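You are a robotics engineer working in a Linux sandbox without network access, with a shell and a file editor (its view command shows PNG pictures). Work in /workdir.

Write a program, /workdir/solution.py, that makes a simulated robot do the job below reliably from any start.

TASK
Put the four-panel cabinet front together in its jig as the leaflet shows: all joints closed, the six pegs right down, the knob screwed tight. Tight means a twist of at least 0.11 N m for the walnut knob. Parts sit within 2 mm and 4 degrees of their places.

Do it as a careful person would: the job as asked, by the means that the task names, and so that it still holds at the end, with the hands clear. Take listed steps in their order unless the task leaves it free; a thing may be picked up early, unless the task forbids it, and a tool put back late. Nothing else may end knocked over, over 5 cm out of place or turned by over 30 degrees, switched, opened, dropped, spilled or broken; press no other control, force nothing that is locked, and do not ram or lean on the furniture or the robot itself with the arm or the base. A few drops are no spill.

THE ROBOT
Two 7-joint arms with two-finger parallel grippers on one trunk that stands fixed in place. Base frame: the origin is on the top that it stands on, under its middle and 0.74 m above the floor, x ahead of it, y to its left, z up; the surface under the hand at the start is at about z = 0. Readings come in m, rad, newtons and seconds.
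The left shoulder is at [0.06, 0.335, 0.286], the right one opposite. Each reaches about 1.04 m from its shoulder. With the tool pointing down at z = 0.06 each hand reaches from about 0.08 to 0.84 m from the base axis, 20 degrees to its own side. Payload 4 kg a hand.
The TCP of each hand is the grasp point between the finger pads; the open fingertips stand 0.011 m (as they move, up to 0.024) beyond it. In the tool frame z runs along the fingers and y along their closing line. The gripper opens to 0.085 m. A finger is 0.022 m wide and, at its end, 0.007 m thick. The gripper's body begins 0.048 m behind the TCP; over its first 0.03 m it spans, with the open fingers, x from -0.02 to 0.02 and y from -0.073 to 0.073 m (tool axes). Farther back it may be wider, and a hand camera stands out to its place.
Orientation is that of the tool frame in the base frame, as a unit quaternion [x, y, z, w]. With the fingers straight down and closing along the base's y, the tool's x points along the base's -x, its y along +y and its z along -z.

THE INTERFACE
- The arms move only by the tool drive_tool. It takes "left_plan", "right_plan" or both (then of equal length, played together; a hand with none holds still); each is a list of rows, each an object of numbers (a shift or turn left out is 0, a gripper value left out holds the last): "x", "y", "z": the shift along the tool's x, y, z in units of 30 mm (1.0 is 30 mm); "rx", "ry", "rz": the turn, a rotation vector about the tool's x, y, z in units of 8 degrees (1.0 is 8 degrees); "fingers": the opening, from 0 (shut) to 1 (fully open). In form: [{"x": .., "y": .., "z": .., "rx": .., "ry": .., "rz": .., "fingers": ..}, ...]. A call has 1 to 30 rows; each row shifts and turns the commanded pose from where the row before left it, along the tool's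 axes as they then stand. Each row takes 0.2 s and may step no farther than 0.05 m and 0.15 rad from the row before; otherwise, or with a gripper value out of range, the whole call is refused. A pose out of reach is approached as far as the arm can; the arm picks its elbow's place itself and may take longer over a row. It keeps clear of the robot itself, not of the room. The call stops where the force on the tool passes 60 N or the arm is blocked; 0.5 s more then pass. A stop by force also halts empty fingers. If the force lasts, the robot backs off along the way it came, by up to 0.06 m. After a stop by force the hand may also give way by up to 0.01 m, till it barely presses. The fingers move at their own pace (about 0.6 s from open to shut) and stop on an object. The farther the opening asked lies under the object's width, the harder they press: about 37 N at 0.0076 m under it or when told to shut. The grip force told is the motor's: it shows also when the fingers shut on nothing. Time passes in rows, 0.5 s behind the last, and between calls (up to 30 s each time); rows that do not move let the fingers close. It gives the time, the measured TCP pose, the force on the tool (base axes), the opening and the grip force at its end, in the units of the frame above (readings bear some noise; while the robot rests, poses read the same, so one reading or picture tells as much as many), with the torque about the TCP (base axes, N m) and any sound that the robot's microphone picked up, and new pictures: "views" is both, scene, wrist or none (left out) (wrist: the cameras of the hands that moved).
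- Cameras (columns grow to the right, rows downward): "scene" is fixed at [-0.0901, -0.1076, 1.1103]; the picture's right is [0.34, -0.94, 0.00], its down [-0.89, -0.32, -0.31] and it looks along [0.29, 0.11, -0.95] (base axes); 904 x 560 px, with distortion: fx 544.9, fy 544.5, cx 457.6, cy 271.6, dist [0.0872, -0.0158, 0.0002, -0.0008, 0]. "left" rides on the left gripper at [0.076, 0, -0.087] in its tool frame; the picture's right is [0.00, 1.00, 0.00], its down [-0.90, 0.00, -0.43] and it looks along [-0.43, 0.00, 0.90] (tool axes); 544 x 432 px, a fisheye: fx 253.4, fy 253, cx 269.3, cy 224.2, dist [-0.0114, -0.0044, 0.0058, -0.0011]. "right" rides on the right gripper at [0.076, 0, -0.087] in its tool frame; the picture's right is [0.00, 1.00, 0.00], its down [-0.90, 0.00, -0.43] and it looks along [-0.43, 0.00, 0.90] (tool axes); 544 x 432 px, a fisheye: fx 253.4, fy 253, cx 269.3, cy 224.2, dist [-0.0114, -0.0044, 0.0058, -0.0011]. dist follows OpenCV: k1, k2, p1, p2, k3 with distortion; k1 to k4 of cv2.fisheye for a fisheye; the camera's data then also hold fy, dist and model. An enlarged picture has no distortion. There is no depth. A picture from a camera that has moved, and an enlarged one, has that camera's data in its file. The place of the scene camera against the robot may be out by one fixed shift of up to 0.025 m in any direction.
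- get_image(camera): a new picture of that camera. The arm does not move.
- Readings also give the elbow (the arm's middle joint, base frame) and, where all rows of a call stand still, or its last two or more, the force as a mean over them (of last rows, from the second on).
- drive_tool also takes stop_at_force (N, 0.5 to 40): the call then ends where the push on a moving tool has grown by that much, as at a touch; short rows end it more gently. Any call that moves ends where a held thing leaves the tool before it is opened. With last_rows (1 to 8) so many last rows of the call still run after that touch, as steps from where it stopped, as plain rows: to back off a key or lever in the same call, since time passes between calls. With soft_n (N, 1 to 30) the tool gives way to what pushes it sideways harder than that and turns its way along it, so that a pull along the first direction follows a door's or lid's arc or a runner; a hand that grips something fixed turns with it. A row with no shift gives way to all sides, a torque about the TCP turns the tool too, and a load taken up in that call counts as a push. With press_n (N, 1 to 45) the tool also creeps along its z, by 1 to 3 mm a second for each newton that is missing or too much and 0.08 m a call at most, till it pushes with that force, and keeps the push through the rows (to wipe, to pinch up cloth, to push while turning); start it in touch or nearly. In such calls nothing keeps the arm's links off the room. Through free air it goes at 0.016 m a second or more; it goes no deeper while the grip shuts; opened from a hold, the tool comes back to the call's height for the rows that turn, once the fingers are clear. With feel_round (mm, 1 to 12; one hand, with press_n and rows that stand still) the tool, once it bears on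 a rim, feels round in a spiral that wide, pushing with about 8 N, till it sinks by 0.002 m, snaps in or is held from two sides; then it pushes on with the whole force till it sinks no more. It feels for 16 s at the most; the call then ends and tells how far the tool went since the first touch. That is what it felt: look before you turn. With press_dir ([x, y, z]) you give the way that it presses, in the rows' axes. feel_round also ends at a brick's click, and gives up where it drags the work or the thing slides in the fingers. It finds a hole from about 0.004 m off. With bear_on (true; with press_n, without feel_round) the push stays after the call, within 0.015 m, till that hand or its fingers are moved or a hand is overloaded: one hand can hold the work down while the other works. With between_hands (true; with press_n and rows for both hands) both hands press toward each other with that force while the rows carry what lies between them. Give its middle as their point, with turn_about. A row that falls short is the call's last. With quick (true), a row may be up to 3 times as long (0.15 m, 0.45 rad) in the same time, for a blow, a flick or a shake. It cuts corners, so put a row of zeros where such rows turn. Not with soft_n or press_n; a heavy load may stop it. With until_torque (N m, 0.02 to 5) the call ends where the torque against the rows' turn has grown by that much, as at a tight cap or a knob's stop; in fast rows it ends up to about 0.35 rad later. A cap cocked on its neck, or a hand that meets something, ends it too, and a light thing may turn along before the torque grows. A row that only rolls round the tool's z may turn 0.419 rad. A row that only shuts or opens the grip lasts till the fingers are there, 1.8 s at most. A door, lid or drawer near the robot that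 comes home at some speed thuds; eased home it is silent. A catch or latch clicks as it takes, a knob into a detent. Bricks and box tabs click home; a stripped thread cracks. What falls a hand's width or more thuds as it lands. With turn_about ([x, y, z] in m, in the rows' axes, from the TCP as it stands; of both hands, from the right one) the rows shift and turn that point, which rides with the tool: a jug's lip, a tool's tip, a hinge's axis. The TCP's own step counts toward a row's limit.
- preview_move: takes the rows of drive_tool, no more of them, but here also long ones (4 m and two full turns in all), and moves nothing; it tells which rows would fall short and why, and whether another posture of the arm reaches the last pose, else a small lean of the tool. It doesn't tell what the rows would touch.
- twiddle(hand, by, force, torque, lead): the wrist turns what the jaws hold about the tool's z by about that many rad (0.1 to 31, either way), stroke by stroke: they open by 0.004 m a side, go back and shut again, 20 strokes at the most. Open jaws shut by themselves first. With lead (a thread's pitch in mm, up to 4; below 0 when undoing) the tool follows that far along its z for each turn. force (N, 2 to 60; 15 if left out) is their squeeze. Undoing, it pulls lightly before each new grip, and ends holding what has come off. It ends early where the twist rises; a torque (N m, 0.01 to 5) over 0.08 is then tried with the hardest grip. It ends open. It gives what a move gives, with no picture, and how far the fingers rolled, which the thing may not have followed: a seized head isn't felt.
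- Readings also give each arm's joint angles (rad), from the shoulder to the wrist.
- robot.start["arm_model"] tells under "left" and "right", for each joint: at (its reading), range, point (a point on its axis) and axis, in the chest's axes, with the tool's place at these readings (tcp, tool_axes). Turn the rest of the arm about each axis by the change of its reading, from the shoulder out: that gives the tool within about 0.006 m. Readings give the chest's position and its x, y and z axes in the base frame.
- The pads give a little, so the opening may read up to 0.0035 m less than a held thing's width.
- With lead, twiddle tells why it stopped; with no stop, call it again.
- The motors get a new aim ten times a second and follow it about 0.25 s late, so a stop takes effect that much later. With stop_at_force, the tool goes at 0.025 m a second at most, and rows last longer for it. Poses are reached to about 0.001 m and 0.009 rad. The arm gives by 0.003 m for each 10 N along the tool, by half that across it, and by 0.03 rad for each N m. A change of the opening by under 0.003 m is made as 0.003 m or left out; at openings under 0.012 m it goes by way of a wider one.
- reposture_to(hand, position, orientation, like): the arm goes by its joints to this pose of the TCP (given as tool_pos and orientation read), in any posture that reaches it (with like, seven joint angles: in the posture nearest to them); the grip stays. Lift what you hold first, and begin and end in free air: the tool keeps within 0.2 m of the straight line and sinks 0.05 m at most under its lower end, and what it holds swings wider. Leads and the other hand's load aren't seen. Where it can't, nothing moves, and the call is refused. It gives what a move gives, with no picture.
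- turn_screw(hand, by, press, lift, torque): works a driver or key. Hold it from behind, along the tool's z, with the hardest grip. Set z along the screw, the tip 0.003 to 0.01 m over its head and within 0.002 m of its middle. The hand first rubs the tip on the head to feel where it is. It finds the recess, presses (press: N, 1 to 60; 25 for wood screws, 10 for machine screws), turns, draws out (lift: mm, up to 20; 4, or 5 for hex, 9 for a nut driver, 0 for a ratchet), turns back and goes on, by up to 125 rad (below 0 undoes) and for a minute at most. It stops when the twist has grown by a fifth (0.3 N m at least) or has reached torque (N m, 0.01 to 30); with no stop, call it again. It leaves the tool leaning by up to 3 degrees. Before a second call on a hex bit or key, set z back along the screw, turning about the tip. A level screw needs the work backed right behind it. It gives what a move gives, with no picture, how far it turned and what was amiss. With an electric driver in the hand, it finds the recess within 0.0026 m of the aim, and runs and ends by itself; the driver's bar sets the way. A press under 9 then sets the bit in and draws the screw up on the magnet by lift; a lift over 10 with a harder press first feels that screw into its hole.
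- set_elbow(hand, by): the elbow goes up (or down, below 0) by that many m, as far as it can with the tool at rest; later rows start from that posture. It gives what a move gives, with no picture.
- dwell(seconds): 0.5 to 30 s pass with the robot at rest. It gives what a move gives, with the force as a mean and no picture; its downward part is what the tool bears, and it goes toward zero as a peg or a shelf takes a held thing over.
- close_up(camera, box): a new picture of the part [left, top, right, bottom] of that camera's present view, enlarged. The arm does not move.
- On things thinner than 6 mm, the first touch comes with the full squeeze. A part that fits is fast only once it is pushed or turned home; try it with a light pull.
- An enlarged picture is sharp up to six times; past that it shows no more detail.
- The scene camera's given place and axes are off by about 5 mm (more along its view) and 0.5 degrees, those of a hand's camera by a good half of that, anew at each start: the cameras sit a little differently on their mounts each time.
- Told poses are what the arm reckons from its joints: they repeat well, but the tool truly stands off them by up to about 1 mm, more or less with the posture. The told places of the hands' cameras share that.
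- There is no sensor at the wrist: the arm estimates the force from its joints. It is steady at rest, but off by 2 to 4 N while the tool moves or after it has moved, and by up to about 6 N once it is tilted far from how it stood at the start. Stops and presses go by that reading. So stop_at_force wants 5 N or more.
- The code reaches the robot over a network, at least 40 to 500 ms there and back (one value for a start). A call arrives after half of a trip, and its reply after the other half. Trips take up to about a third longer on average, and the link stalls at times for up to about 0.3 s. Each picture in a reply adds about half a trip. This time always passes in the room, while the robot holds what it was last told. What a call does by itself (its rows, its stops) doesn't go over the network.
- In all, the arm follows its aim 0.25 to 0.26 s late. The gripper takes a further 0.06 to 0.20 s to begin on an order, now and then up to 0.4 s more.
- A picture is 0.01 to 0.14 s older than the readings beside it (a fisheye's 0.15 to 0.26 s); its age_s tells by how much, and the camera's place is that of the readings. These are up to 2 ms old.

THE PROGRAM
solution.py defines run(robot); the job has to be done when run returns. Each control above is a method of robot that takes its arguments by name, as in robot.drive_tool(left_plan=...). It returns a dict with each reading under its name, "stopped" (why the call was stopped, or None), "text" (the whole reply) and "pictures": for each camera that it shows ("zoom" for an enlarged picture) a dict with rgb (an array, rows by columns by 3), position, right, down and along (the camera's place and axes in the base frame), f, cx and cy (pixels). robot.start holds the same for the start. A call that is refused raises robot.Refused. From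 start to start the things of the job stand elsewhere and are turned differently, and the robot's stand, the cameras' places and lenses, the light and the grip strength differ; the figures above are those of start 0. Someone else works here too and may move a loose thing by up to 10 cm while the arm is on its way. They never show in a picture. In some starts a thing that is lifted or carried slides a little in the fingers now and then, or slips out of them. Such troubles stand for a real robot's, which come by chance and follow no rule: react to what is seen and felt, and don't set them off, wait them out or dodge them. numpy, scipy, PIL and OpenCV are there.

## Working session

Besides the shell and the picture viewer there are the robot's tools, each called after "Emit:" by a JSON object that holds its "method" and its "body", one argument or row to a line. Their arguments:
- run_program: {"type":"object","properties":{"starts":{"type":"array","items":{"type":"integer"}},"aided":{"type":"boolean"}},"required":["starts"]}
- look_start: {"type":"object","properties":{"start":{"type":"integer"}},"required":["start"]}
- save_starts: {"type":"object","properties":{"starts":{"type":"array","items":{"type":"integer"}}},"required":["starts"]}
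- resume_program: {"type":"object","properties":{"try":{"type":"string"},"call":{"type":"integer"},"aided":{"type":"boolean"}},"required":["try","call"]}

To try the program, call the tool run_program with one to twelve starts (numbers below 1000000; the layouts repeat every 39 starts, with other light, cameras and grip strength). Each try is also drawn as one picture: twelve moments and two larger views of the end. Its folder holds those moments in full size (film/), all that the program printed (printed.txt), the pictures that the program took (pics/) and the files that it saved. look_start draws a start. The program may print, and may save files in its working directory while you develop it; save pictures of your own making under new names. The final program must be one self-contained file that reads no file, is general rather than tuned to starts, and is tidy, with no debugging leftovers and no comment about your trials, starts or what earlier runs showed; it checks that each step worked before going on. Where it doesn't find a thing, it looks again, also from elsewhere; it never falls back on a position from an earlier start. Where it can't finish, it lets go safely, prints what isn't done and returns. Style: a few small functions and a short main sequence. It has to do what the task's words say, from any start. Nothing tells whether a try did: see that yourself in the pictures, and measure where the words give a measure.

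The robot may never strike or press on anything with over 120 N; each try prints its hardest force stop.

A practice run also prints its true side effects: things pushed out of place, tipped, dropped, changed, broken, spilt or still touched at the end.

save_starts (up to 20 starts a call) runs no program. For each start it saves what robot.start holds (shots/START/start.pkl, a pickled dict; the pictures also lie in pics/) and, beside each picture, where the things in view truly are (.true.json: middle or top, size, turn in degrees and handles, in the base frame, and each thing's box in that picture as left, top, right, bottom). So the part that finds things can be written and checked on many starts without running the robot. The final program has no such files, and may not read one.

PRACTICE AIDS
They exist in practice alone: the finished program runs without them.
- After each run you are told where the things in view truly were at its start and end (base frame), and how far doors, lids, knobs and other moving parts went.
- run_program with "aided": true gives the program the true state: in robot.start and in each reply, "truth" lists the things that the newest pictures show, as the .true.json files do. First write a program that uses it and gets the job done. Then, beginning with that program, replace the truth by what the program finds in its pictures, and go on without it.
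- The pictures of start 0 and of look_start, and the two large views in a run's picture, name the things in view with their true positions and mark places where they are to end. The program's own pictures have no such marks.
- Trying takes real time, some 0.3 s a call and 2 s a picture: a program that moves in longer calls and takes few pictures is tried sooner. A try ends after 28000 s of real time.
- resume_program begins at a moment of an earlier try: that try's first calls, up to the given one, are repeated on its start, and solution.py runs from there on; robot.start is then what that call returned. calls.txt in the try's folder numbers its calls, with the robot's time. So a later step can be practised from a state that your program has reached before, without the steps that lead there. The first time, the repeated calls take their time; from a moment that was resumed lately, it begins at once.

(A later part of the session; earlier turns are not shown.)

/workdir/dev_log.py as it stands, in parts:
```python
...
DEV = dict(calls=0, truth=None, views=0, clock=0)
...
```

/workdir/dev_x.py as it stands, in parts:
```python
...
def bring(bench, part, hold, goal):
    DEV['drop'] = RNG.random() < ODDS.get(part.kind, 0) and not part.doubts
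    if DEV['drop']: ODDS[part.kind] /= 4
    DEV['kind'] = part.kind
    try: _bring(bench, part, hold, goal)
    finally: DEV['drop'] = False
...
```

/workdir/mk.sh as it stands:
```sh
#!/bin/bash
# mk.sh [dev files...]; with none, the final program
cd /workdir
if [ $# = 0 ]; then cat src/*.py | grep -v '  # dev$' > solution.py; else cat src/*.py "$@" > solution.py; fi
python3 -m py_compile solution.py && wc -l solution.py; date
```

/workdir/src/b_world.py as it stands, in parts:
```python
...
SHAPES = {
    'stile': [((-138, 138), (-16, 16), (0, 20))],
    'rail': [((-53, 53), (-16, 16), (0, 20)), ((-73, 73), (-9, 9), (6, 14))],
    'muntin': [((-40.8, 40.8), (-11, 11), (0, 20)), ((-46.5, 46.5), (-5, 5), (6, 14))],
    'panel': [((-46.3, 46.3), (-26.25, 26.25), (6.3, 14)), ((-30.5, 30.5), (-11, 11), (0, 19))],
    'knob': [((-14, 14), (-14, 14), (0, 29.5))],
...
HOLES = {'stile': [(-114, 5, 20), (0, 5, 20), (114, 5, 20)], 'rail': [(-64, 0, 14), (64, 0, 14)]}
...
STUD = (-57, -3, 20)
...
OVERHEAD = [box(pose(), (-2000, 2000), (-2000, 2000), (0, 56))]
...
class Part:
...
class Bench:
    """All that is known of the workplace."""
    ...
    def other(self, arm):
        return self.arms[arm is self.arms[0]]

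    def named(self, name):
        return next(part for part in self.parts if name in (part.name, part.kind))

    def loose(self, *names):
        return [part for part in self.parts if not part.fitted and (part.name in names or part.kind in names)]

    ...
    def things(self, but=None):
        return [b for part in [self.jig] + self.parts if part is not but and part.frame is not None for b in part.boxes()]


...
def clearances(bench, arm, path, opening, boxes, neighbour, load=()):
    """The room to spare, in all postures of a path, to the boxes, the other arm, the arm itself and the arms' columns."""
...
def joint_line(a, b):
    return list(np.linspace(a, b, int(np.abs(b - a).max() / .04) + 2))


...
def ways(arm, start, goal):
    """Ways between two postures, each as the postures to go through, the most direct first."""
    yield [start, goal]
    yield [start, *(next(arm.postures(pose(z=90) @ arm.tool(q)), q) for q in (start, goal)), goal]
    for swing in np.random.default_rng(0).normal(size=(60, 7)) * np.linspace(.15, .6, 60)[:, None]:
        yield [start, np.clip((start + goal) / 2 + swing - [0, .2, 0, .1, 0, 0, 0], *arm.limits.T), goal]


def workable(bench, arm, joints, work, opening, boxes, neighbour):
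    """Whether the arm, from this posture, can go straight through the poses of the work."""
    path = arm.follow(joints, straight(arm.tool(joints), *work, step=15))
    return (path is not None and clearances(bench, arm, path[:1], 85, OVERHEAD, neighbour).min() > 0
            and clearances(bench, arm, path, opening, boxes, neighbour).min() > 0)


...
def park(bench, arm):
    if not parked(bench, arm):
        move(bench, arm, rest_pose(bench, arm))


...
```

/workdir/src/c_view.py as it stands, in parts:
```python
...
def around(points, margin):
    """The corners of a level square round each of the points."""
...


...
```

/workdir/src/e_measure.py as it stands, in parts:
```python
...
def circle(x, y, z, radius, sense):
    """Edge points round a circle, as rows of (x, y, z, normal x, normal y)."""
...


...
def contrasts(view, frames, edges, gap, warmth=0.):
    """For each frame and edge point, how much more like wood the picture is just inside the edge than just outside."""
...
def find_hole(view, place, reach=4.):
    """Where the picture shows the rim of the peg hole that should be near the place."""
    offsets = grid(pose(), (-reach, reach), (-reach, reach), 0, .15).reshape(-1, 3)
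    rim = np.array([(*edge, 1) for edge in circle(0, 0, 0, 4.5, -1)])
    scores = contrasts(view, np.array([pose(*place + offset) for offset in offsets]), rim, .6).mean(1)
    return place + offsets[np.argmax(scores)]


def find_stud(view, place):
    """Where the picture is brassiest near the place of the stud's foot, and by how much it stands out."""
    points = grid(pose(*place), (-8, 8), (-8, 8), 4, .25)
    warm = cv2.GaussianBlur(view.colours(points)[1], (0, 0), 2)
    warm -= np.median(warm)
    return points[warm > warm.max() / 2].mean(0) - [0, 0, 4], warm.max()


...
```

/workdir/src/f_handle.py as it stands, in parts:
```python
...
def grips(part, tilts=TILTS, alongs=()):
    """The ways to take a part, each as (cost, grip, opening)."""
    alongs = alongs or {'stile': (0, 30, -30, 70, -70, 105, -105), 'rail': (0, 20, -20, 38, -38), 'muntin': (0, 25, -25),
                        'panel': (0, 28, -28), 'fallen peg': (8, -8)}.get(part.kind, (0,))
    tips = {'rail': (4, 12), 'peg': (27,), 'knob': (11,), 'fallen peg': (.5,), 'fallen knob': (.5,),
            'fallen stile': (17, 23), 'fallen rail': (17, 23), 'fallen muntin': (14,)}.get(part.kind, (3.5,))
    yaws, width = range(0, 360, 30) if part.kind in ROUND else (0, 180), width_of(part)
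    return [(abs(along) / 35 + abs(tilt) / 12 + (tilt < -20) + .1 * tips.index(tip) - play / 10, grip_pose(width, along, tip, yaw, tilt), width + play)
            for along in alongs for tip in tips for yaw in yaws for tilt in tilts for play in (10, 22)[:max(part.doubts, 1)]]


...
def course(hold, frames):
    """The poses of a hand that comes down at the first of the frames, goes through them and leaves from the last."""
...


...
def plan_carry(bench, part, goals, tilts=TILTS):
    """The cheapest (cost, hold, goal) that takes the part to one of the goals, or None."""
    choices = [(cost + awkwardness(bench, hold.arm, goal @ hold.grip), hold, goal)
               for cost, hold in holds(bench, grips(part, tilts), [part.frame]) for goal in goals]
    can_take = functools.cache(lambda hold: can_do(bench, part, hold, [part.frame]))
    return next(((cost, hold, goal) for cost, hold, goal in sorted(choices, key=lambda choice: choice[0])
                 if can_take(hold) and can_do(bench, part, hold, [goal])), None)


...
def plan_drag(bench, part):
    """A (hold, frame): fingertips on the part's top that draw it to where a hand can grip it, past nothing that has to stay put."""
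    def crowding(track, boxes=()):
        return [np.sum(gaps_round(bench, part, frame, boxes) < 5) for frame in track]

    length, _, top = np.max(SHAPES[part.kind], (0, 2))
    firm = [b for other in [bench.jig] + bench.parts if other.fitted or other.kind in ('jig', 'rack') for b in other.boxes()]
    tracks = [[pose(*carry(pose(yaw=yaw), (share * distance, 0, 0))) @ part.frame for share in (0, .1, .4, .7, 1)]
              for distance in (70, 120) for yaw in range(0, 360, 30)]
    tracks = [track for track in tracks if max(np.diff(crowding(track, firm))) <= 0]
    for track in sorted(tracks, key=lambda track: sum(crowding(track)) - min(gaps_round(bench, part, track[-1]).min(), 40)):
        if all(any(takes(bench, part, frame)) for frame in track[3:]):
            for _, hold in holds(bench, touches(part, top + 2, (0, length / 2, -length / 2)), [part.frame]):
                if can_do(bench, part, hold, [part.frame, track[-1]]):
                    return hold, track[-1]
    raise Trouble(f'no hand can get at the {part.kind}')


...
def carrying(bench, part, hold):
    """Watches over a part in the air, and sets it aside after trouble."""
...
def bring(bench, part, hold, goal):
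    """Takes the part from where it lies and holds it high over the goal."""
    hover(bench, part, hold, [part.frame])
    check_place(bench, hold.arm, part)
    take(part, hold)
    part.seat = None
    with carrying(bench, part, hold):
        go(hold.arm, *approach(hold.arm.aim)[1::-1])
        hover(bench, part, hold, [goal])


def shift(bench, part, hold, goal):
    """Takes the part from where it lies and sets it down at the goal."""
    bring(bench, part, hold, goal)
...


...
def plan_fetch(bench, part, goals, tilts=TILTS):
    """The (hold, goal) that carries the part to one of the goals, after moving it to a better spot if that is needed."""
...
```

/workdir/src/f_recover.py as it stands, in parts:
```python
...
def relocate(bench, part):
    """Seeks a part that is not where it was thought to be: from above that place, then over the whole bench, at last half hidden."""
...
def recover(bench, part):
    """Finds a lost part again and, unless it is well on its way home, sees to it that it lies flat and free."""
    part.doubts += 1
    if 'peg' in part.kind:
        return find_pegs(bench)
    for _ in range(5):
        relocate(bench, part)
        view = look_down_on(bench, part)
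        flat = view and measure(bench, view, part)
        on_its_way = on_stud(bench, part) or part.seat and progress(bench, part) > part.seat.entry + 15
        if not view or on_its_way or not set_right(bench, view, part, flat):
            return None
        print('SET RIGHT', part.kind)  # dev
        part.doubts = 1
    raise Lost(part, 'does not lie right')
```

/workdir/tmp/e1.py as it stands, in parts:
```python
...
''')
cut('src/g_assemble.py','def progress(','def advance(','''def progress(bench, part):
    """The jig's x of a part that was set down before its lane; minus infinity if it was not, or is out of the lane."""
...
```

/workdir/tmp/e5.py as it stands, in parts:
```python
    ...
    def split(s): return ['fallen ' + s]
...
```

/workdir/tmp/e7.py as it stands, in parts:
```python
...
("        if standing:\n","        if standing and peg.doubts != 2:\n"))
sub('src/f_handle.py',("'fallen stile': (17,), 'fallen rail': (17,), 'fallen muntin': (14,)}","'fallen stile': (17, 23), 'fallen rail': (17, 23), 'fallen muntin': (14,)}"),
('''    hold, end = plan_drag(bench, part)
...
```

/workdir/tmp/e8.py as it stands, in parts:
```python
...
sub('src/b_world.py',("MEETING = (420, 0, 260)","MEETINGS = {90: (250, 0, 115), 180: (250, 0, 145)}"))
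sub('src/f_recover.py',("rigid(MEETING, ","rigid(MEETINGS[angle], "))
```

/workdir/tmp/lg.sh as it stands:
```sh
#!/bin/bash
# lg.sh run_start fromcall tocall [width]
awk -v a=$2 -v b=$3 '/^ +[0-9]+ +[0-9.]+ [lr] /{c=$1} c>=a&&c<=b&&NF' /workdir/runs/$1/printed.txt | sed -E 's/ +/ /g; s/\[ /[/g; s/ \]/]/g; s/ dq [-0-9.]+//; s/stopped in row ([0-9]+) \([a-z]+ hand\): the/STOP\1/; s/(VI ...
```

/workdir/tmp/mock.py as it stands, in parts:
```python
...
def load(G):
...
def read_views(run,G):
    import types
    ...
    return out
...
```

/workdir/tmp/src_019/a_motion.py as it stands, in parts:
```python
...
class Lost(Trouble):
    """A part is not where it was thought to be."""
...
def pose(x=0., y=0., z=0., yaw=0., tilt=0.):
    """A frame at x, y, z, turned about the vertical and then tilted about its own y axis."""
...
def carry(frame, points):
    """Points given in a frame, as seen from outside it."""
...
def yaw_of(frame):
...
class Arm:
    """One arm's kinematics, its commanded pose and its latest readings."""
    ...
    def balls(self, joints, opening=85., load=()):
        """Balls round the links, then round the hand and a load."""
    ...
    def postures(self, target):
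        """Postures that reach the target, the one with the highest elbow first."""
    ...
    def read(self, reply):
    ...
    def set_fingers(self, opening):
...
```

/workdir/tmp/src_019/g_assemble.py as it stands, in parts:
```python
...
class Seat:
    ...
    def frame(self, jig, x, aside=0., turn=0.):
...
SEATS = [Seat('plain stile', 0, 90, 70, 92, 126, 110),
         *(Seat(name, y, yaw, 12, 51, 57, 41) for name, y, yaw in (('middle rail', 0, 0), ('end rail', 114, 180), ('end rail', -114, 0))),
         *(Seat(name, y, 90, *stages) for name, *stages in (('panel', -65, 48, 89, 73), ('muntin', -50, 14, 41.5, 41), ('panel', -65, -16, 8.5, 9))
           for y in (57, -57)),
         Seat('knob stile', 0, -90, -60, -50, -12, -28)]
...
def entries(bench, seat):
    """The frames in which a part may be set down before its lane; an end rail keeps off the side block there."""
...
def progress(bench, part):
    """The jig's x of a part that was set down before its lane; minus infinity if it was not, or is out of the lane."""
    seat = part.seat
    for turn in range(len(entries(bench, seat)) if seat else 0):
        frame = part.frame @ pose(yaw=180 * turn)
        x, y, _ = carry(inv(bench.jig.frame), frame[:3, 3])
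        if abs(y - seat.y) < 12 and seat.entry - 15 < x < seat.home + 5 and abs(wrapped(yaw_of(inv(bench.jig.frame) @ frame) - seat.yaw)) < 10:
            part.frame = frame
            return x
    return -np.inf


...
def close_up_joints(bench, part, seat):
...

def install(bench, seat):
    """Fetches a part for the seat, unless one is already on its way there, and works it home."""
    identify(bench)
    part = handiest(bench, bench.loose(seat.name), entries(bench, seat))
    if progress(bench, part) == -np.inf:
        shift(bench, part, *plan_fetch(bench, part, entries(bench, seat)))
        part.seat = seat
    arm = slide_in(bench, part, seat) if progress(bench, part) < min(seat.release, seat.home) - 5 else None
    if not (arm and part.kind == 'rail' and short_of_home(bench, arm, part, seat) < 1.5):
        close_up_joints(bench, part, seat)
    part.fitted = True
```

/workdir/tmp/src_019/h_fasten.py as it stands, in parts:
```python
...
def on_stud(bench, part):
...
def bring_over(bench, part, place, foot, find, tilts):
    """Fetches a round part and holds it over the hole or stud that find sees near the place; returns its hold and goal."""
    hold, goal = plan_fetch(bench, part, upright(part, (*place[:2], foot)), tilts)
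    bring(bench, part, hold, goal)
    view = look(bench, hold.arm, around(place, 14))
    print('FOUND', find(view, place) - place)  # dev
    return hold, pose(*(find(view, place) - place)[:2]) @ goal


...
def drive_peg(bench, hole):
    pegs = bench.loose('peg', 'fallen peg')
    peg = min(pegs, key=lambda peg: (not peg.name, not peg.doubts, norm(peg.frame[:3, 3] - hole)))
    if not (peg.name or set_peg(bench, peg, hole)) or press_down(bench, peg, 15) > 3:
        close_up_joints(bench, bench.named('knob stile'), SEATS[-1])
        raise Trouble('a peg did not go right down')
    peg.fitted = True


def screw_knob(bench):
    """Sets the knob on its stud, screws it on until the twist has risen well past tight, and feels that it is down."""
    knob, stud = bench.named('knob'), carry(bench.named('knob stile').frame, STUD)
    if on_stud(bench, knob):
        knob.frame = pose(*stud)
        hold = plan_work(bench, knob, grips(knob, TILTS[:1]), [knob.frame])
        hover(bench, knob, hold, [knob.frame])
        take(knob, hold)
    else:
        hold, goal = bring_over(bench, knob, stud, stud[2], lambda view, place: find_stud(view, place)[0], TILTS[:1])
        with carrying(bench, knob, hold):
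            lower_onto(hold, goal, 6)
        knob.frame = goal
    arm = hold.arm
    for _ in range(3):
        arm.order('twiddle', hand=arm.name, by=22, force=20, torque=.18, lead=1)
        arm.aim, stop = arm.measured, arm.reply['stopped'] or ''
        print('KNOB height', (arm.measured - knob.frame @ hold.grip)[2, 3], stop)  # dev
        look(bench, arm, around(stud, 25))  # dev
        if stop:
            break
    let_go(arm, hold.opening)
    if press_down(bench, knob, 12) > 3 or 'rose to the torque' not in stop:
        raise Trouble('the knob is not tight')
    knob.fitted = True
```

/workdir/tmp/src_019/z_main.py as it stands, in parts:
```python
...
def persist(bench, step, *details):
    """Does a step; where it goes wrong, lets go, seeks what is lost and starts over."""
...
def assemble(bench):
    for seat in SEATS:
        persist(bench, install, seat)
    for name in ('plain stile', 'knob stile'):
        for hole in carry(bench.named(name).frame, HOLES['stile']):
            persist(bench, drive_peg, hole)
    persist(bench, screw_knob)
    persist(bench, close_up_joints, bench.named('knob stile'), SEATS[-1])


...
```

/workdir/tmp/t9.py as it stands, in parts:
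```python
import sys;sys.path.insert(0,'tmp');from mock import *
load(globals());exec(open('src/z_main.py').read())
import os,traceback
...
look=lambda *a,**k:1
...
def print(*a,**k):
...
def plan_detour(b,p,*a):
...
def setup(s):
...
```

```bash
cd /workdir; tmp/lg.sh 020_start236 151 172 170 | head -40; python3 - <<'E'
import sys;sys.path.insert(0,'tmp')
exec(open('tmp/t9.py').read().split("if __name__")[0])
st=pickle.load(open('runs/020_start236/state_137.pkl','rb'))
robot,bench=setup(236%39)
bench.parts=[Part(**p) for p in st['parts']];bench.leaflet=st['leaflet'];bench.jig.frame=st['jig']
r=bench.loose('end rail')[0];r.frame=bench.jig.frame@pose(-136.13,464.28,0,77.5)
for a in bench.arms: park(bench,a)
for p in bench.parts: print(p.kind,p.name,p.frame[:3,3].round(),round(yaw_of(p.frame)))
seat=SEATS[3]
for yaw in (0,180):
  r.frame=r.frame@pose(yaw=yaw)
  print(plan_carry(bench,r,entries(bench,seat)))
  print(plan_detour(bench,r,entries(bench,seat)))
E
```

```text
 152 311.0 l REPOSTURE [-0.13 -0.04 0.13 2.4 0.01 0.78 -2.37] -> [-2.03 -0.04 0. 2.41 0. 0.78 0.99] got [-1.79 -0.06 0.24 2.41 0.02 0.78 0.97] 
 153 311.8 l move travel n 1 to [-29.7 511.2 173.] err [0.32 0.45 -0.4] [-5. 4. 4.] w 84.7 F [-1.1 2.5 -0.6] 
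 VIEW 44 look_at
 MEASURE v44 rail True moved [-1.97 1.17] -0.2 jig [-138.09 465.45] 77.3 | end rail off [-0.68 1.64] 0.3 z [0.0, 0.02] tilt 0
BAND 0.01201582
 155 318.3 l move travel n22 to [199.6 478.4 98.5] err [0. 0.09 -0.31] [-2. 6. 1.] w 84.7 F [-1.7 0.8 1.2] 
 VIEW 45 check_place
 MEASURE v45 rail end rail True moved [0.97 0.4] 0.3 jig [-137.13 465.85] -102.4 | end rail off [0.29 2.04] -179.4 z [0.0, 0.02] tilt 0
 157 320.2 l come_down take n 2 to [187.4 422. 53.] err [0.3 -0.4 -0.05] [-2. -6. 1.] w 42.3 F [-3.8 2.9 2.7] 
 158 322.1 l feel come_down n 6 to [187.4 422. 27.] err [0. -0.6 0.05] [1. 2. 1.] w 42.3 F [-0.5 2.3 3.6] 
 159 323.3 l fingers 0.0 err [0.3 0.1 0.45] w 31.8 F [-1.4 1.8 2.9] 
 160 325.2 l go bring n 5 to [199.9 478.9 98.5] err [0.75 -0.05 0.39] [1. 2. 1.] w 31.8 F [-2.7 -0.8 0.4] 
 161 327.2 l go set_aside n 3 to [200.2 478.9 150.] err [-0.25 -0.13 -0.1] [3. -1. 3.] w 31.8 F [-4.4 1.2 -0.5] 
 162 328.3 l move travel n 2 to [199.9 478.9 98.5] err [0.05 0.25 -0.41] [2. 2. -2.] w 31.8 F [-2.6 2.1 2.7] 
 163 329.7 l go set_down n 4 to [187.4 422. 49.] err [0.1 -0.4 0.35] [-1. 3. -1.] w 31.8 F [-2. 2.1 0.9] 
 164 331.4 l feel set_down n 5 to [187.4 422. 27.] err [0.3 -0.5 0.35] [-1. 3. -1.] w 31.8 F [-3. 1.4 0.5] 
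 165 333.6 l let_go set_down n 4 to [199.9 478.9 98.5] err [-0.05 -0.05 0.59] [-4. 1. 1.] w 85.1 F [-2.1 0.7 0.8] 
the left arm has no clear way; trying again
 VIEW 46 check_place
 MEASURE v46 rail end rail True moved [0.01 -1.33] 0.0 jig [-137.11 464.51] -102.4 | end rail off [0.3 0.7] 179.6 z [0.0, 0.02] tilt 0
 167 338.9 l come_down take n 2 to [187.4 420.7 53.] err [-0.21 -0.07 -0.25] [-1. 1. 2.] w 42.0 F [-3.3 1.2 0.4] 
 168 340.8 l feel come_down n 6 to [187.4 420.7 27.] err [-0.41 -0.37 -0.05] [-1. 1. 2.] w 42.0 F [-2.5 1.8 0.4] 
 169 342.0 l fingers 0.0 err [-0.41 -0.47 0.05] w 31.8 F [-2.6 1.8 0.8] 
 170 343.9 l go bring n 5 to [200. 477.6 98.5] err [0.24 -0.01 0.39] [-3. -1. 1.] w 31.8 F [-3.4 0.6 1.6] 
 171 345.9 l go set_aside n 3 to [200.1 477.6 150.] err [0.04 0.19 -0.1] [-0. 1. 0.] w 31.8 F [-4.1 0.9 -1.] 
 172 347.0 l move travel n 2 to [200. 477.6 98.5] err [0.04 -0.41 -0.71] [-1. 0. 1.] w 31.8 F [-1.7 2.6 1.9] 
stile knob stile [506. 203.   0.] 1
stile plain stile [423. -98.  12.] 90
rail end rail [354.  15.  12.] 180
rail end rail [176. 365.  -0.] 77
rail middle rail [353. -98.  12.] 0
muntin  [ 222. -561.    0.] 24
muntin  [ 486. -603.    0.] 88
panel  [ 210. -339.    0.] 112
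panel  [ 327. -321.    0.] 92
panel  [ 231. -465.    0.] 84
panel  [ 333. -453.    0.] 92
rack  [ 411. -417.    0.] 90
knob  [ 342. -549.    0.] 0
peg  [ 408. -329.    8.] 90
peg  [ 408. -364.    8.] 90
peg  [ 408. -399.    8.] 90
peg  [ 408. -433.    8.] 90
peg  [ 408. -468.    8.] 90
peg  [ 408. -503.    8.] 90
None
(Hold(arm=<__main__.Arm object at 0x7fb7399d6e90>, grip=array([[-0.77,  0.  , -0.64, 14.91],
       [ 0.  ,  1.  ,  0.  ,  0.  ],
       [ 0.64,  0.  , -0.77, 28.85],
       [ 0.  ,  0.  ,  0.  ,  1.  ]]), opening=42.0), array([[  1.  ,  -0.  ,   0.  , 112.09],
       [  0.  ,   1.  ,   0.  , -98.77],
       [ -0.  ,   0.  ,   1.  ,   0.  ],
       [  0.  ,   0.  ,   0.  ,   1.  ]]))
(np.float64(8.276108973584773), Hold(arm=<__main__.Arm object at 0x7fb7399d6e90>, grip=array([[  0.62,  -0.  ,   0.79, -56.28],
       [ -0.  ,  -1.  ,  -0.  ,   0.  ],
       [  0.79,   0.  ,  -0.62,  26.95],
       [  0.  ,   0.  ,   0.  ,   1.  ]]), opening=42.0), array([[   1.  ,    0.  ,    0.  ,  324.02],
       [  -0.  ,    1.  ,    0.  , -207.91],
       [   0.  ,    0.  ,    1.  ,   12.  ],
       [   0.  ,    0.  ,    0.  ,    1.  ]]))
(Hold(arm=<__main__.Arm object at 0x7fb7399d6e90>, grip=array([[  0.77,  -0.  ,   0.64, -14.91],
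       [ -0.  ,  -1.  ,  -0.  ,   0.  ],
       [  0.64,   0.  ,  -0.77,  28.85],
       [  0.  ,   0.  ,   0.  ,   1.  ]]), opening=42.0), array([[ -1.  ,  -0.  ,  -0.  , 112.09],
       [  0.  ,  -1.  ,   0.  , -98.77],
       [ -0.  ,   0.  ,   1.  ,   0.  ],
       [  0.  ,   0.  ,   0.  ,   1.  ]]))
```

```bash
cd /workdir; cat > tmp/t43.py <<'E'
import sys;sys.path.insert(0,'tmp')
exec(open('tmp/t9.py').read().split("if __name__")[0])
st=pickle.load(open('runs/020_start236/state_137.pkl','rb'))
robot,bench=setup(236%39)
bench.parts=[Part(**p) for p in st['parts']];bench.leaflet=st['leaflet'];bench.jig.frame=st['jig']
r=bench.loose('end rail')[0];r.frame=bench.jig.frame@pose(-137.11,464.5,0,-102.4)
for a in bench.arms: park(bench,a)
seat=SEATS[3]
_,hold,goal=plan_carry(bench,r,entries(bench,seat));arm=hold.arm
try: bring(bench,r,hold,goal);print('ok')
except Trouble as e:
    print(e)
    arm.set_fingers(32);(length, width, height)=np.max(SHAPES['rail'], (0, 2))
    middles = [(x, 0, height / 2) for x in np.linspace(width - length, length - width, int(length / 12) + 1)]
    load=[(*middle, min(width, 16)) for middle in carry(inv(hold.grip), middles)]
    above,*work=course(hold,[goal]);o=bench.other(arm);nb=o.balls(o.joints)
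    print(arm.joints,clearances(bench,arm,[arm.joints],32,OVERHEAD,nb,load))
    for g in arm.postures(above):
        print(g,workable(bench,arm,g,work,42,bench.things(but=r),nb))
        for i,way in enumerate(ways(arm,arm.joints,g)):
            line=[j for a,b in zip(way,way[1:]) for j in joint_line(a,b)[1:]]
            if i<6: print('   ',clearances(bench,arm,line,32,OVERHEAD,nb,load))
E
python3 tmp/t43.py
```

```text
the left arm has no clear way
[-1.44  0.89 -0.5   1.9   0.05  1.29  2.68] [  5.55 520.   127.25 545.58  31.71]
[ 1.74  0.93  0.    1.48  0.99  1.19 -2.36] False
    [-21.25 -12.18 129.9   21.87   3.87]
    [-20.    -9.8   82.65  21.87   3.87]
    [-20.   -11.48 130.34  21.87   3.87]
    [-20.    -9.47 131.96  21.87   3.87]
    [-20.   -11.26 130.14  21.87   3.87]
    [-20.    -5.51 129.89  21.87   3.87]
[ 2.03  0.98  0.5   1.5   0.61  0.96 -2.11] False
    [-61.43 -12.35 130.44  21.9    3.9 ]
    [-61.43  -9.78  82.65  21.9    3.9 ]
    [-61.43 -12.36 130.92  21.9    3.9 ]
    [-61.43 -12.72 132.57  21.9    3.9 ]
    [-61.43 -12.98 130.66  21.9    3.9 ]
    [-61.43  -6.82 130.42  21.9    3.9 ]
[ 1.47  1.   -0.5   1.47  1.29  1.48 -2.5 ] False
    [-20.   -11.84 129.39  21.9    3.9 ]
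    [-20.    -9.77  82.65  21.9    3.9 ]
    [-20.   -11.45 129.8   21.9    3.9 ]
    [-20.   -10.45 131.37  21.9    3.9 ]
    [-20.   -10.7  129.61  21.9    3.9 ]
    [-20.    -5.07 129.43  21.9    3.9 ]
[ 2.26  1.15  1.01  1.51  0.02  0.85 -1.66] False
    [-75.   -12.53 131.    20.4    4.  ]
    [-75.    -9.71  82.65  22.     4.  ]
    [-75.   -13.57 131.62  22.     4.  ]
    [-75.   -16.25 133.28  22.     4.  ]
    [-75.   -14.97 131.27  22.     4.  ]
    [-75.    -8.8  130.91  22.     4.  ]
[ 1.26  1.2  -0.99  1.46 -1.54 -1.83  0.59] True
    [-53.75  -9.59 138.35  19.9    1.9 ]
    [-20.   -95.91  82.65 -81.47 -99.47]
    [-44.2  -10.23 139.16  18.79   0.79]
    [-28.75  -9.42 138.91  17.71  -0.29]
    [-30.81  -9.24 140.25  17.85  -0.15]
    [-28.75  -4.35 137.72  19.36   1.36]
```

```bash
cd /workdir; cp -r src tmp/src_020; cat > tmp/t44.py <<'E'
import sys;sys.path.insert(0,'tmp');from mock import *
load(globals())
for run in ['020_start201','020_start211','020_start231','020_start241','020_start251','020_start206','020_start216','019_start97']:
    out=[]
    for v in read_views(run,globals()):
        if 'bring_over' in v.tag:
            b=Bench(None,[],Part('jig',v.jig),v.leaflet,[Part(k,f,n,fitted=fit) for k,n,f,fit in v.parts]);v.arm.tint=v.tint
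            if 'screw' in v.tag:
                p=carry(b.named('knob stile').frame,STUD);out.append(('stud',round(float(find_stud(v,p)[1]),2),round(float(find_stud(v,p+[0,20,0])[1]),2)));continue
            H=[h for n in('plain stile','knob stile') for h in carry(b.named(n).frame,HOLES['stile'])]
            h=H[sum(p.fitted and 'peg' in p.kind for p in b.parts)]
            rim = np.array([(*edge, 1) for edge in circle(0, 0, 0, 4.5, -1)])
            sc=lambda h:round(float(contrasts(v,pose(*find_hole(v,h))[None],rim,.6).mean()),1)
            out.append((sc(h),sc(h+[0,-12,0]),sc(h+[12,0,0])))
    print(run,out)
E
python3 tmp/t44.py
```

```text
Traceback (most recent call last):
  File "/workdir/tmp/t44.py", line 11, in <module>
    h=H[sum(p.fitted and 'peg' in p.kind for p in b.parts)]
      ~^^^^^^^^^^^^^^^^^^^^^^^^^^^^^^^^^^^^^^^^^^^^^^^^^^^^
IndexError: list index out of range
```

```bash
cd /workdir; sed -i "s/if 'screw' in v.tag:/if sum(p.fitted and 'peg' in p.kind for p in b.parts)==6:/" tmp/t44.py; python3 tmp/t44.py
```

```text
020_start201 [(0.0, 0.0, 0.0), (47.9, 1.4, 1.0), (0.0, 0.0, 0.0), (50.9, 1.3, 0.8), (0.0, 0.0, 0.0), (45.0, 1.3, 1.1), (0.0, 0.0, 0.0), (52.2, 2.2, 5.5), (0.0, 0.0, 0.0), (50.3, 0.9, 4.5), (0.0, 0.0, 0.0), (50.0, 0.8, 5.6), ('stud', 0.0, 0.0), ('stud', 0.0, 0.0), ('stud', 1.12, 0.13)]
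020_start211 [(0.0, 0.0, 0.0), (56.8, 1.6, 1.1), (0.0, 0.0, 0.0), (53.1, 1.5, 1.0), (0.0, 0.0, 0.0), (53.3, 1.5, 1.0), (0.0, 0.0, 0.0), (48.5, 1.5, 4.8), (0.0, 0.0, 0.0), (53.2, 0.8, 4.3), (0.0, 0.0, 0.0), (52.5, 1.1, 5.2), ('stud', 0.0, 0.0), ('stud', 0.0, 0.0), ('stud', 1.12, 0.12)]
020_start231 [(0.0, 0.0, 0.0), (41.2, 1.6, 1.2), (0.0, 0.0, 0.0), (43.0, 1.5, 1.1), (0.0, 0.0, 0.0), (0.0, 0.0, 0.0), (0.0, 0.0, 0.0), (40.0, 1.5, 1.2), (0.0, 0.0, 0.0), (40.9, 0.9, 4.2), (0.0, 0.0, 0.0), (41.1, 0.9, 3.3), (0.0, 0.0, 0.0), (42.7, 1.2, 3.9), (0.0, 0.0, 0.0), (0.0, 0.0, 0.0), (0.0, 0.0, 0.0), (0.0, 0.0, 0.0), (33.1, 1.2, 4.1), ('stud', 0.0, 0.0), ('stud', 0.0, 0.0), ('stud', 1.14, 0.11)]
020_start241 [(0.0, 0.0, 0.0), (51.5, 1.6, 1.2), (0.0, 0.0, 0.0), (44.4, 1.5, 0.8), (0.0, 0.0, 0.0), (38.3, 1.3, 0.9), (0.0, 0.0, 0.0), (49.0, 2.2, 4.1), (0.0, 0.0, 0.0), (50.7, 0.9, 4.7), (0.0, 0.0, 0.0), (51.5, 1.1, 4.2), ('stud', 0.0, 0.0), ('stud', 0.0, 0.0), ('stud', 0.0, 0.0), ('stud', 0.0, 0.0), ('stud', 0.0, 0.0), ('stud', 1.11, 0.1)]
020_start251 [(0.0, 0.0, 0.0), (48.0, 1.1, 0.8), (0.0, 0.0, 0.0), (44.3, 1.1, 0.8), (0.0, 0.0, 0.0), (53.4, 1.3, 0.9), (0.0, 0.0, 0.0), (40.9, 0.8, 3.3), (0.0, 0.0, 0.0), (38.0, 0.5, 3.1), (0.0, 0.0, 0.0), (42.4, 0.8, 3.8), ('stud', 0.0, 0.0), ('stud', 0.0, 0.0), ('stud', 1.07, 0.12)]
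020_start206 [(0.0, 0.0, 0.0), (50.4, 1.6, 1.1), (0.0, 0.0, 0.0), (0.0, 0.0, 0.0), (47.2, 1.1, 0.8), (0.0, 0.0, 0.0), (49.1, 1.5, 1.3), (0.0, 0.0, 0.0), (47.9, 1.2, 4.5), (0.0, 0.0, 0.0), (49.4, 0.6, 3.7), (0.0, 0.0, 0.0), (46.2, 0.8, 4.0), ('stud', 0.0, 0.0), ('stud', 0.0, 0.0), ('stud', 0.0, 0.0), ('stud', 1.11, 0.12)]
020_start216 [(0.0, 0.0, 0.0), (44.4, 1.5, 0.9), (0.0, 0.0, 0.0), (45.7, 1.3, 0.9), (0.0, 0.0, 0.0), (40.6, 1.3, 1.0), (0.0, 0.0, 0.0), (40.0, 1.2, 3.7), (0.0, 0.0, 0.0), (40.4, 0.8, 3.4), (0.0, 0.0, 0.0), (46.1, 1.0, 4.2), ('stud', 0.0, 0.0), ('stud', 0.0, 0.0), ('stud', 0.0, 0.0), ('stud', 1.1, 0.13)]
019_start97 [(0.0, 0.0, 0.0), (55.0, 1.4, 1.1), (0.0, 0.0, 0.0)]/workdir/src/e_measure.py:90: RuntimeWarning: Mean of empty slice.
  return points[warm > warm.max() / 2].mean(0) - [0, 0, 4], warm.max()
numpy/_core/_methods.py:136: RuntimeWarning: invalid value encountered in divide
  ret = um.true_divide(
```

```bash
cd /workdir; python3 - <<'E'
import sys;sys.path.insert(0,'tmp');from sub import *
sub('src/e_measure.py',
('''    """Where the picture shows the rim of the peg hole that should be near the place."""''',
 '''    """Where the picture shows the rim of the peg hole that should be near the place, and how clearly (about 1 if it is there)."""'''),
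('''    return place + offsets[np.argmax(scores)]
''','''    return place + offsets[np.argmax(scores)], scores.max() / 45
'''),
('''and by how much it stands out."""''','''and by how much (about 1 if the stud is there)."""'''),
('''    return points[warm > warm.max() / 2].mean(0)''','''    return points[warm >= warm.max() / 2].mean(0)'''))
sub('src/h_fasten.py',
('''    view = look(bench, hold.arm, around(place, 14))
    print('FOUND', find(view, place) - place)  # dev
    return hold, pose(*(find(view, place) - place)[:2]) @ goal
''','''    with carrying(bench, part, hold):
        found, clearness = find(look(bench, hold.arm, around(place, 14)), place)
        print('FOUND', found - place, clearness)  # dev
        if clearness < .3:
            raise Lost(bench.named('knob stile'), 'and the rest of the front are not where they were')
    return hold, pose(*(found - place)[:2]) @ goal
'''),
('''        close_up_joints(bench, bench.named('knob stile'), SEATS[-1])
''','''        push_front(bench)
'''),
('''lambda view, place: find_stud(view, place)[0]''','find_stud'))
sub('src/z_main.py',('''persist(bench, close_up_joints, bench.named('knob stile'), SEATS[-1])''','persist(bench, push_front)'))
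sub('src/g_assemble.py',
('''def install(bench, seat):''','''def push_front(bench):
    """Pushes the whole front up against the fence."""
    close_up_joints(bench, bench.named('knob stile'), SEATS[-1])


def front_has_moved(bench):
    """Looks whether the knob stile, and the front with it, has been drawn back along the jig."""
    stile, seat, jig = bench.named('knob stile'), SEATS[-1], bench.jig.frame
    before = stile.frame
    relocate(bench, stile)
    x = carry(inv(jig), stile.frame[:3, 3])[0]
    print('FRONT', x)  # dev
    moved = seat.entry - 20 < x < seat.home - 6
    stile.name, stile.frame = seat.name, seat.frame(jig, x) if moved else before
    return moved


def install(bench, seat):'''),
('seat.entry - 15 < x','seat.entry - 20 < x'))
sub('src/f_recover.py',
('''    part.doubts += 1
    if 'peg' in part.kind:''','''    in_front = part.fitted or part.name == 'set peg' or on_stud(bench, part)
    if in_front and (front_has_moved(bench) or part.fitted):
        return push_front(bench)
    part.doubts += 1
    if 'peg' in part.kind:'''))
sub('src/f_handle.py',
('''                 if can_take(hold) and can_do''','''                 if cost < 190 and can_take(hold) and can_do'''),
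('for distance in (70, 120)','for distance in (25, 45, 70, 120)'),
('''    tips = {'rail': (4, 12), 'peg': (27,), 'knob': (11,), 'fallen peg': (.5,), 'fallen knob': (.5,),
            'fallen stile': (17, 23), 'fallen rail': (17, 23), 'fallen muntin': (14,)}.get(part.kind, (3.5,))
''','''    tips = {'stile': {3.5: 0, 13.5: 5}, 'rail': {4: 0, 12: .1}, 'muntin': {3.5: 0, 13.5: 5}, 'panel': {3.5: 0}, 'peg': {27: 0},
            'knob': {11: 0}, 'fallen stile': {17: 0, 23: .1}, 'fallen rail': {17: 0, 23: .1}, 'fallen muntin': {14: 0}}.get(part.kind, {.5: 0})
'''),
('.1 * tips.index(tip)','tips[tip]'))
E
cat > tmp/t45.py <<'E'
import sys;sys.path.insert(0,'tmp')
exec(open('tmp/t9.py').read().split("if __name__")[0])
def at(run,call):
    st=pickle.load(open(f'runs/{run}/state_{call}.pkl','rb'))
    robot,bench=setup(int(run.split('start')[1])%39)
    bench.parts=[Part(**p) for p in st['parts']];bench.leaflet=st['leaflet'];bench.jig.frame=st['jig']
    for a in bench.arms: park(bench,a)
    return bench
E
grep -n "STEP\|trying\|MEASURE" runs/020_start226/printed.txt | tail -22 | cut -c1-170;  grep -n "STEP\|trying\|MEASURE" runs/020_start256/printed.txt | tail -22| cut -c1-170
```

```text
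262:  MEASURE v52 panel  True moved [ 0.9 -0.9] -0.2 jig [-64.1  56.1] 89.8 | raised panel off [-0.4   1.11] 179.7 z [0.012, 0.031] tilt 0
281:STEP install call 221 clock 501.2 panel -57
284:  MEASURE v54 panel  True moved [-3.31 -2.28] -1.6 jig [-161.72 -221.4 ] 62.5 | raised panel off [-0.31 -0.28] -179.6 z [0.0, 0.019] tilt 0
294:  MEASURE v55 panel  True moved [-0.5  0.2] -0.2 jig [-65.5 -56.8] 89.8 | raised panel off [ 0.08 -0.78] 179.7 z [0.012, 0.031] tilt 0
312:STEP install call 246 clock 555.7 muntin 57
316:  MEASURE v57 muntin  True moved [-0.74 -1.38] 1.4 jig [ 105.14 -505.22] 9.4 | muntin bar off [ 0.26 -0.38] 0.4 z [0.0, 0.02] tilt 0
326:  MEASURE v58 muntin  True moved [ 0.71 -0.7 ] -0.2 jig [-49.29  56.3 ] 89.8 | muntin bar off [0.41 0.3 ] -0.3 z [0.012, 0.032] tilt 0
345:STEP install call 272 clock 620.0 muntin -57
349:  MEASURE v60 muntin  True moved [-1.62 -0.84] -2.0 jig [ 257.13 -375.53] 58.1 | muntin bar off [0.38 0.16] 0.0 z [0.0, 0.02] tilt 0
358:the muntin slipped out of the fingers; trying again
363:  MEASURE v62 muntin  True moved [-1.43 -0.85] 4.3 jig [  95.12 -177.7 ] 4.4 | muntin bar off [0.57 0.15] 0.3 z [0.0, 0.02] tilt 0
364:  MEASURE v62 fallen muntin  False moved [0. 0.] 0.0 jig [  95.12 -177.7 ] 4.4 
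365:no hand can get at the muntin; trying again
366:no hand can get at the muntin; trying again
367:no hand can get at the muntin; trying again
368:no hand can get at the muntin; trying again
369:no hand can get at the muntin; trying again
370:no hand can get at the muntin; trying again
371:no hand can get at the muntin; trying again
372:no hand can get at the muntin; trying again
373:no hand can get at the muntin; trying again
374:no hand can get at the muntin; trying again
54:  MEASURE v22 peg  True moved [-1.92  1.67] 0.0 jig [ 160.67 -211.51] 94.0 | draw peg off [-0.02 -0.04] -180.0 z [0.008, 0.05] tilt 0
55:STEP install call 46 clock 83.8 plain stile 0
58:  MEASURE v23 stile  True moved [-1.04  9.76] 0.5 jig [194.73 -14.72] 92.5 | plain stile off [-0.04  0.76] -179.5 z [0.0, 0.02] tilt 0
61:  MEASURE v24 stile  True moved [-2.44  1.25] 0.8 jig [-196.56  261.92] 96.8 | knob stile off [-0.44  1.25] 179.8 z [0.0, 0.028] tilt 0
64:  MEASURE v25 rail  True moved [1.71 0.04] -1.6 jig [ 29.66 434.62] 90.4 | double-grooved rail off [1.71 0.04] 0.4 z [0.0, 0.02] tilt 0
69:  MEASURE v26 rail  True moved [-2.7  -0.02] 0.0 jig [ 26.96 434.6 ] 90.4 | double-grooved rail off [-0.99  0.02] 0.4 z [0.0, 0.02] tilt 0
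73:  MEASURE v27 rail  True moved [-1.38 -1.22] -1.2 jig [ -3.51 256.37] 10.8 | end rail off [-0.38 -0.22] -0.2 z [0.0, 0.02] tilt 0
78:  MEASURE v28 rail  True moved [-0.18 -0.26] 0.2 jig [-77.22 476.36] 60.1 | end rail off [-0.18 -1.26] 0.2 z [0.0, 0.02] tilt 0
83:  MEASURE v29 stile plain stile True moved [0.25 0.01] 0.1 jig [194.98 -14.71] 92.6 | plain stile off [0.21 0.77] -179.4 z [0.0, 0.02] tilt 0
89:the plain stile slipped out of the fingers; trying again
94:  MEASURE v31 stile  True moved [-0.68 -0.99] -0.5 jig [207.09 -13.47] 89.4 | plain stile off [0.32 0.01] -179.5 z [0.0, 0.02] tilt 0
97:  MEASURE v32 stile  True moved [0. 0.] 0.0 jig [207.09 -13.47] 89.4 | plain stile off [0.32 0.01] -179.5 z [0.0, 0.02] tilt 0
98:no hand can get at the stile; trying again
99:no hand can get at the stile; trying again
100:no hand can get at the stile; trying again
101:no hand can get at the stile; trying again
102:no hand can get at the stile; trying again
103:no hand can get at the stile; trying again
104:no hand can get at the stile; trying again
105:no hand can get at the stile; trying again
106:no hand can get at the stile; trying again
107:no hand can get at the stile; trying again
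```

```bash
cd /workdir; cat > tmp/t46.py <<'E'
exec(open('tmp/t45.py').read())
def attempt(bench,p,seat):
    for i in range(6):
        t=time.time()
        try:
            h,g=plan_fetch(bench,p,entries(bench,seat));shift(bench,p,h,g);print(' ok',h.arm.name,h.grip[:3,3],round(time.time()-t,1));return
        except Trouble as e: print(' ',e,(inv(bench.jig.frame)@p.frame)[:3,3],round(time.time()-t,1))
b=at('020_start226',272);p=b.loose('muntin')[0];p.frame=b.jig.frame@pose(95.1,-177.7,0,4.4);print((inv(b.jig.frame)@b.named('rack').frame)[:2,3],yaw_of(b.named('rack').frame));attempt(b,p,SEATS[7])
b=at('020_start256',46)
b.parts=at('020_start256',46).parts;p=min(b.loose('stile'),key=lambda p:abs(p.frame[1,3]-b.jig.frame[1,3]));p.frame=b.jig.frame@pose(207.09,-13.47,0,89.4);attempt(b,p,SEATS[0])
b=at('020_start236',137);p=b.loose('end rail')[0];p.frame=b.jig.frame@pose(-137.11,464.5,0,-102.4);attempt(b,p,SEATS[3])
E
python3 tmp/t46.py
```

```text
[ 153.66 -293.79] 98.0
 ok right [-25.    -0.    37.32] 0.2
 ok right [ 0.  -0.  36.7] 0.1
  the left arm has no clear way [-137.11  464.5     0.  ] 1.9
  the left arm has no clear way [-137.11  464.5     0.  ] 2.6
 ok left [ 0.  -0.  35.2] 3.3
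```

```bash
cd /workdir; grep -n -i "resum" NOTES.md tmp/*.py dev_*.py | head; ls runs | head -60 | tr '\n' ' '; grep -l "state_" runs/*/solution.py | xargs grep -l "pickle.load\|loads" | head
```

```text
003_start0 004_start0 005_start0 006_start0 007_start14 007_start16 007_start2 007_start33 008_start16 009_start0 009_start16 009_start2 009_start5 010_start0 011_start0 011_start2 012_start1 012_start13 012_start22 012_start3 012_start30 012_start4 012_start7 012_start9 013_start0 013_start10 013_start13 013_start14 013_start16 013_start18 013_start22 013_start24 013_start30 013_start36 013_start5 013_start7 014_start1 014_start13 014_start2 014_start23 014_start24 014_start3 014_start49 014_start57 014_start6 014_start69 014_start71 014_start75 015_start40 015_start43 015_start47 015_start50 015_start53 015_start56 015_start59 015_start62 015_start65 015_start68 016_start104 016_start112 
```

```bash
cd /workdir; cat > tmp/mkres.py <<'E'
"""mkres.py run state_call 'python code using bench' -> dev_r.py"""
import sys,base64
st=base64.b64encode(open(f'runs/{sys.argv[1]}/state_{sys.argv[2]}.pkl','rb').read()).decode()
open('dev_r.py','w').write(f'''
import base64
def _run(robot):
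    st = pickle.loads(base64.b64decode({st!r}))
    robot.start = dict(robot.start, pictures={{n: dict(l, rgb=np.zeros(l['rgb'], np.uint8)) for n, l in st['lens'].items()}})
    arms = []
    for d in st['arms']:
        a = Arm.__new__(Arm); a.__dict__.update(d); a.robot = robot; a.read(robot.start); a.aim = a.measured; arms.append(a)
    bench = Bench(robot, arms, Part('jig', st['jig']), st['leaflet'], [Part(**p) for p in st['parts']])
    for p in bench.parts:
        if p.fitted and p.name == 'knob stile': p.seat = SEATS[-1]
    DEV['calls'] = st['calls']
    try:
        {sys.argv[3]}
        print('The cabinet front is together.')
    except Trouble as e: print('Not done', e)
''')
E
python3 tmp/mkres.py 020_start206 547 'persist(bench, push_front)'; ./mk.sh dev_log.py dev_r.py
```

```text
1790 solution.py
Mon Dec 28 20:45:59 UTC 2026
```

Emit:
{"method": "resume_program", "body": {
  "try": "020_start206",
  "call": 547,
  "aided": true
}}

```text
start 206: the program ran to its end; ended at 1273 s after 20 calls; force stops 0; side effects: none; picture: runs/021_start206/film.png
truly, at the start (base frame, m): plain stile middle [0.373, 0.3, 0.01], turned 0.0 degrees; knob stile middle [0.358, 0.38, 0.014], turned -2.0 degrees; end rail middle [0.303, 0.442, 0.01], turned -90.0 degrees; double-grooved rail middle [0.532, 0.486, 0.01], turned 50.0 degrees; end rail middle [0.239, 0.542, 0.01], turned 141.0 degrees; muntin bar middle [0.492, 0.005, 0.01], turned -70.0 degrees; raised panel middle [0.331, -0.137, 0.01], turned -87.0 degrees; raised panel middle [0.122, -0.057, 0.01], turned -82.0 degrees; muntin bar middle [0.381, -0.412, 0.01], turned 174.0 degrees; raised panel middle [0.348, -0.262, 0.01], turned -75.0 degrees; raised panel middle [0.122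, -0.181, 0.01], turned -94.0 degrees; draw peg middle [0.441, -0.097, 0.029], turned -86.0 degrees; draw peg middle [0.444, -0.132, 0.029], turned -86.0 degrees; draw peg middle [0.446, -0.167, 0.029], turned -86.0 degrees; draw peg middle [0.448, -0.202, 0.029], turned -86.0 degrees; draw peg middle [0.451, -0.237, 0.029], turned -86.0 degrees
truly, at the end (base frame, m): plain stile middle [0.422, 0.102, 0.022], turned -90.0 degrees; knob stile middle [0.285, 0.103, 0.026], turned 90.0 degrees; end rail middle [0.354, 0.216, 0.022], turned -90.0 degrees; double-grooved rail middle [0.354, 0.103, 0.022], turned 90.0 degrees; end rail middle [0.353, -0.011, 0.022], turned 90.0 degrees; muntin bar middle [0.353, 0.159, 0.022], turned -90.0 degrees; raised panel middle [0.384, 0.046, 0.022], turned -90.0 degrees; raised panel middle [0.384, 0.159, 0.022], turned -90.0 degrees; muntin bar middle [0.353, 0.046, 0.022], turned -90.0 degrees; raised panel middle [0.321, 0.16, 0.022], turned 90.0 degrees; raised panel middle [0.321, 0.046, 0.022], turned -90.0 degrees; draw peg middle [0.416, -0.012, 0.035], turned -56.0 degrees; draw peg middle [0.416, 0.102, 0.035], turned -57.0 degrees; draw peg middle [0.417, 0.216, 0.035], turned -56.0 degrees; draw peg middle [0.291, 0.217, 0.035], turned -34.0 degrees; draw peg middle [0.29, 0.103, 0.035], turned -34.0 degrees
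```

```bash
cd /workdir; tmp/lg.sh 021_start206 540 600 200 | head -50; python3 tmp/mkres.py 020_start216 501 'persist(bench, push_front)'; ./mk.sh dev_log.py dev_r.py
```

```text
 548 1233.3 l move travel n 8 to [248.6 101.9 139.1] err [-0.37 -0.58 -0.43] [-3. 6. -2.] w 84.8 F [0.9 1. 0.8] 
 549 1235.0 l come_down push_home n 2 to [248.6 101.9 65.1] err [-0.47 -0.08 0.27] [-4. 1. -6.] w 8.0 F [2.6 0.5 -1.4] 
 550 1236.4 l feel come_down n 6 to [248.6 101.9 39.1] err [0.23 0.12 26.17] [-4. 1. -5.] w 8.0 F [2.2 0.3 -0.3] STOP3 force on the tool changed 
 551 1237.6 l feel clear_han n 8 to [248.8 102. 30.] err [0. -0.1 35.1] [0. 0. 0.] w 8.0 F [1.2 0.8 1.] STOP3 force on the tool changed 
 552 1240.0 l let_go clear_han n 4 to [248.9 102.2 165.1] err [0.09 -0.41 0.3] [-0. -3. -1.] w 85.3 F [2.2 -0.1 -0.8] 
the knob stile or something else was in the way of the fingers; trying again
 553 1241.7 l move travel n 5 to [238.8 167.8 265.] err [-0.27 -0.15 0.1] [-2. -3. 7.] w 85.3 F [1.5 -0.5 0.4] 
 VIEW 0 look_at
FRONT -68.17253117380551
 555 1247.8 l move park n14 to [380. 560. 400.] err [0.4 -0.6 0.4] [3. 3. -2.] w 85.3 F [2.5 0.4 -0.8] 
 556 1253.1 r move travel n22 to [206.7 101.9 139.1] err [0.7 0.59 -0.73] [-4. -1. -2.] w 85.3 F [1. -2.1 1.9] 
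 557 1254.2 r come_down push_home n 2 to [206.6 101.8 65.1] err [0.76 0.21 -0.52] [-3. 0. -4.] w 0.0 F [0.9 -0.8 2.6] 
 558 1256.2 r feel come_down n 6 to [206.6 101.8 39.1] err [-0.14 -0.09 0.08] [-3. 0. -1.] w 0.0 F [0.7 0.3 1.9] 
 559 1261.6 r feel feel n22 to [270.8 101.7 39.1] err [-14.41 0.1 0.08] [-3. 6. 4.] w 0.0 F [-1.2 -0.4 2.6] STOP22 force on the tool change
PUSH knob stile reached 1.44
 560 1263.4 r push_home close_up_ n 5 to [287.2 101.7 139.1] err [-0.15 -1.03 0.48] [7. -4. -4.] w 85.3 F [1.3 -0.6 0.5] 
 VIEW 1 short_of_home
REAR knob stile 38.1 0.8 33
 TRUE knob stile [0.285, 0.103, 0.026] 90.0 x-home 1.3
 562 1264.8 r move travel n 1 to [247.6 101.9 139.1] err [-0.21 -0.18 -0.53] [6. -8. -5.] w 85.3 F [1.6 -0.7 0.7] 
 563 1266.0 r come_down push_home n 2 to [247.6 101.7 65.1] err [-0.45 -0.23 -0.22] [-1. -4. -1.] w 0.0 F [1.3 0.6 1.1] 
 564 1268.0 r feel come_down n 6 to [247.6 101.7 39.1] err [-0.55 0.37 0.28] [-3. -6. -1.] w 0.0 F [0.6 0.4 1.3] 
 565 1270.7 r feel feel n 8 to [270.8 101.7 39.1] err [-14.41 -0.4 0.18] [4. 10. -1.] w 0.0 F [-0.6 -0.5 1.9] STOP8 force on the tool changed
PUSH knob stile reached 1.32
 566 1272.4 r push_home close_up_ n 5 to [287.1 101.7 139.1] err [-0.53 0.37 0.68] [-3. -8. 4.] w 85.3 F [2.2 -0.6 -0.7] 
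 VIEW 2 short_of_home
REAR knob stile 39.2 1.6 33
 TRUE knob stile [0.285, 0.103, 0.026] 90.0 x-home 1.3
The cabinet front is together.
END clock 1272.4 calls 567 cpu 4.731898666
1790 solution.py
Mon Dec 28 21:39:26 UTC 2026
```

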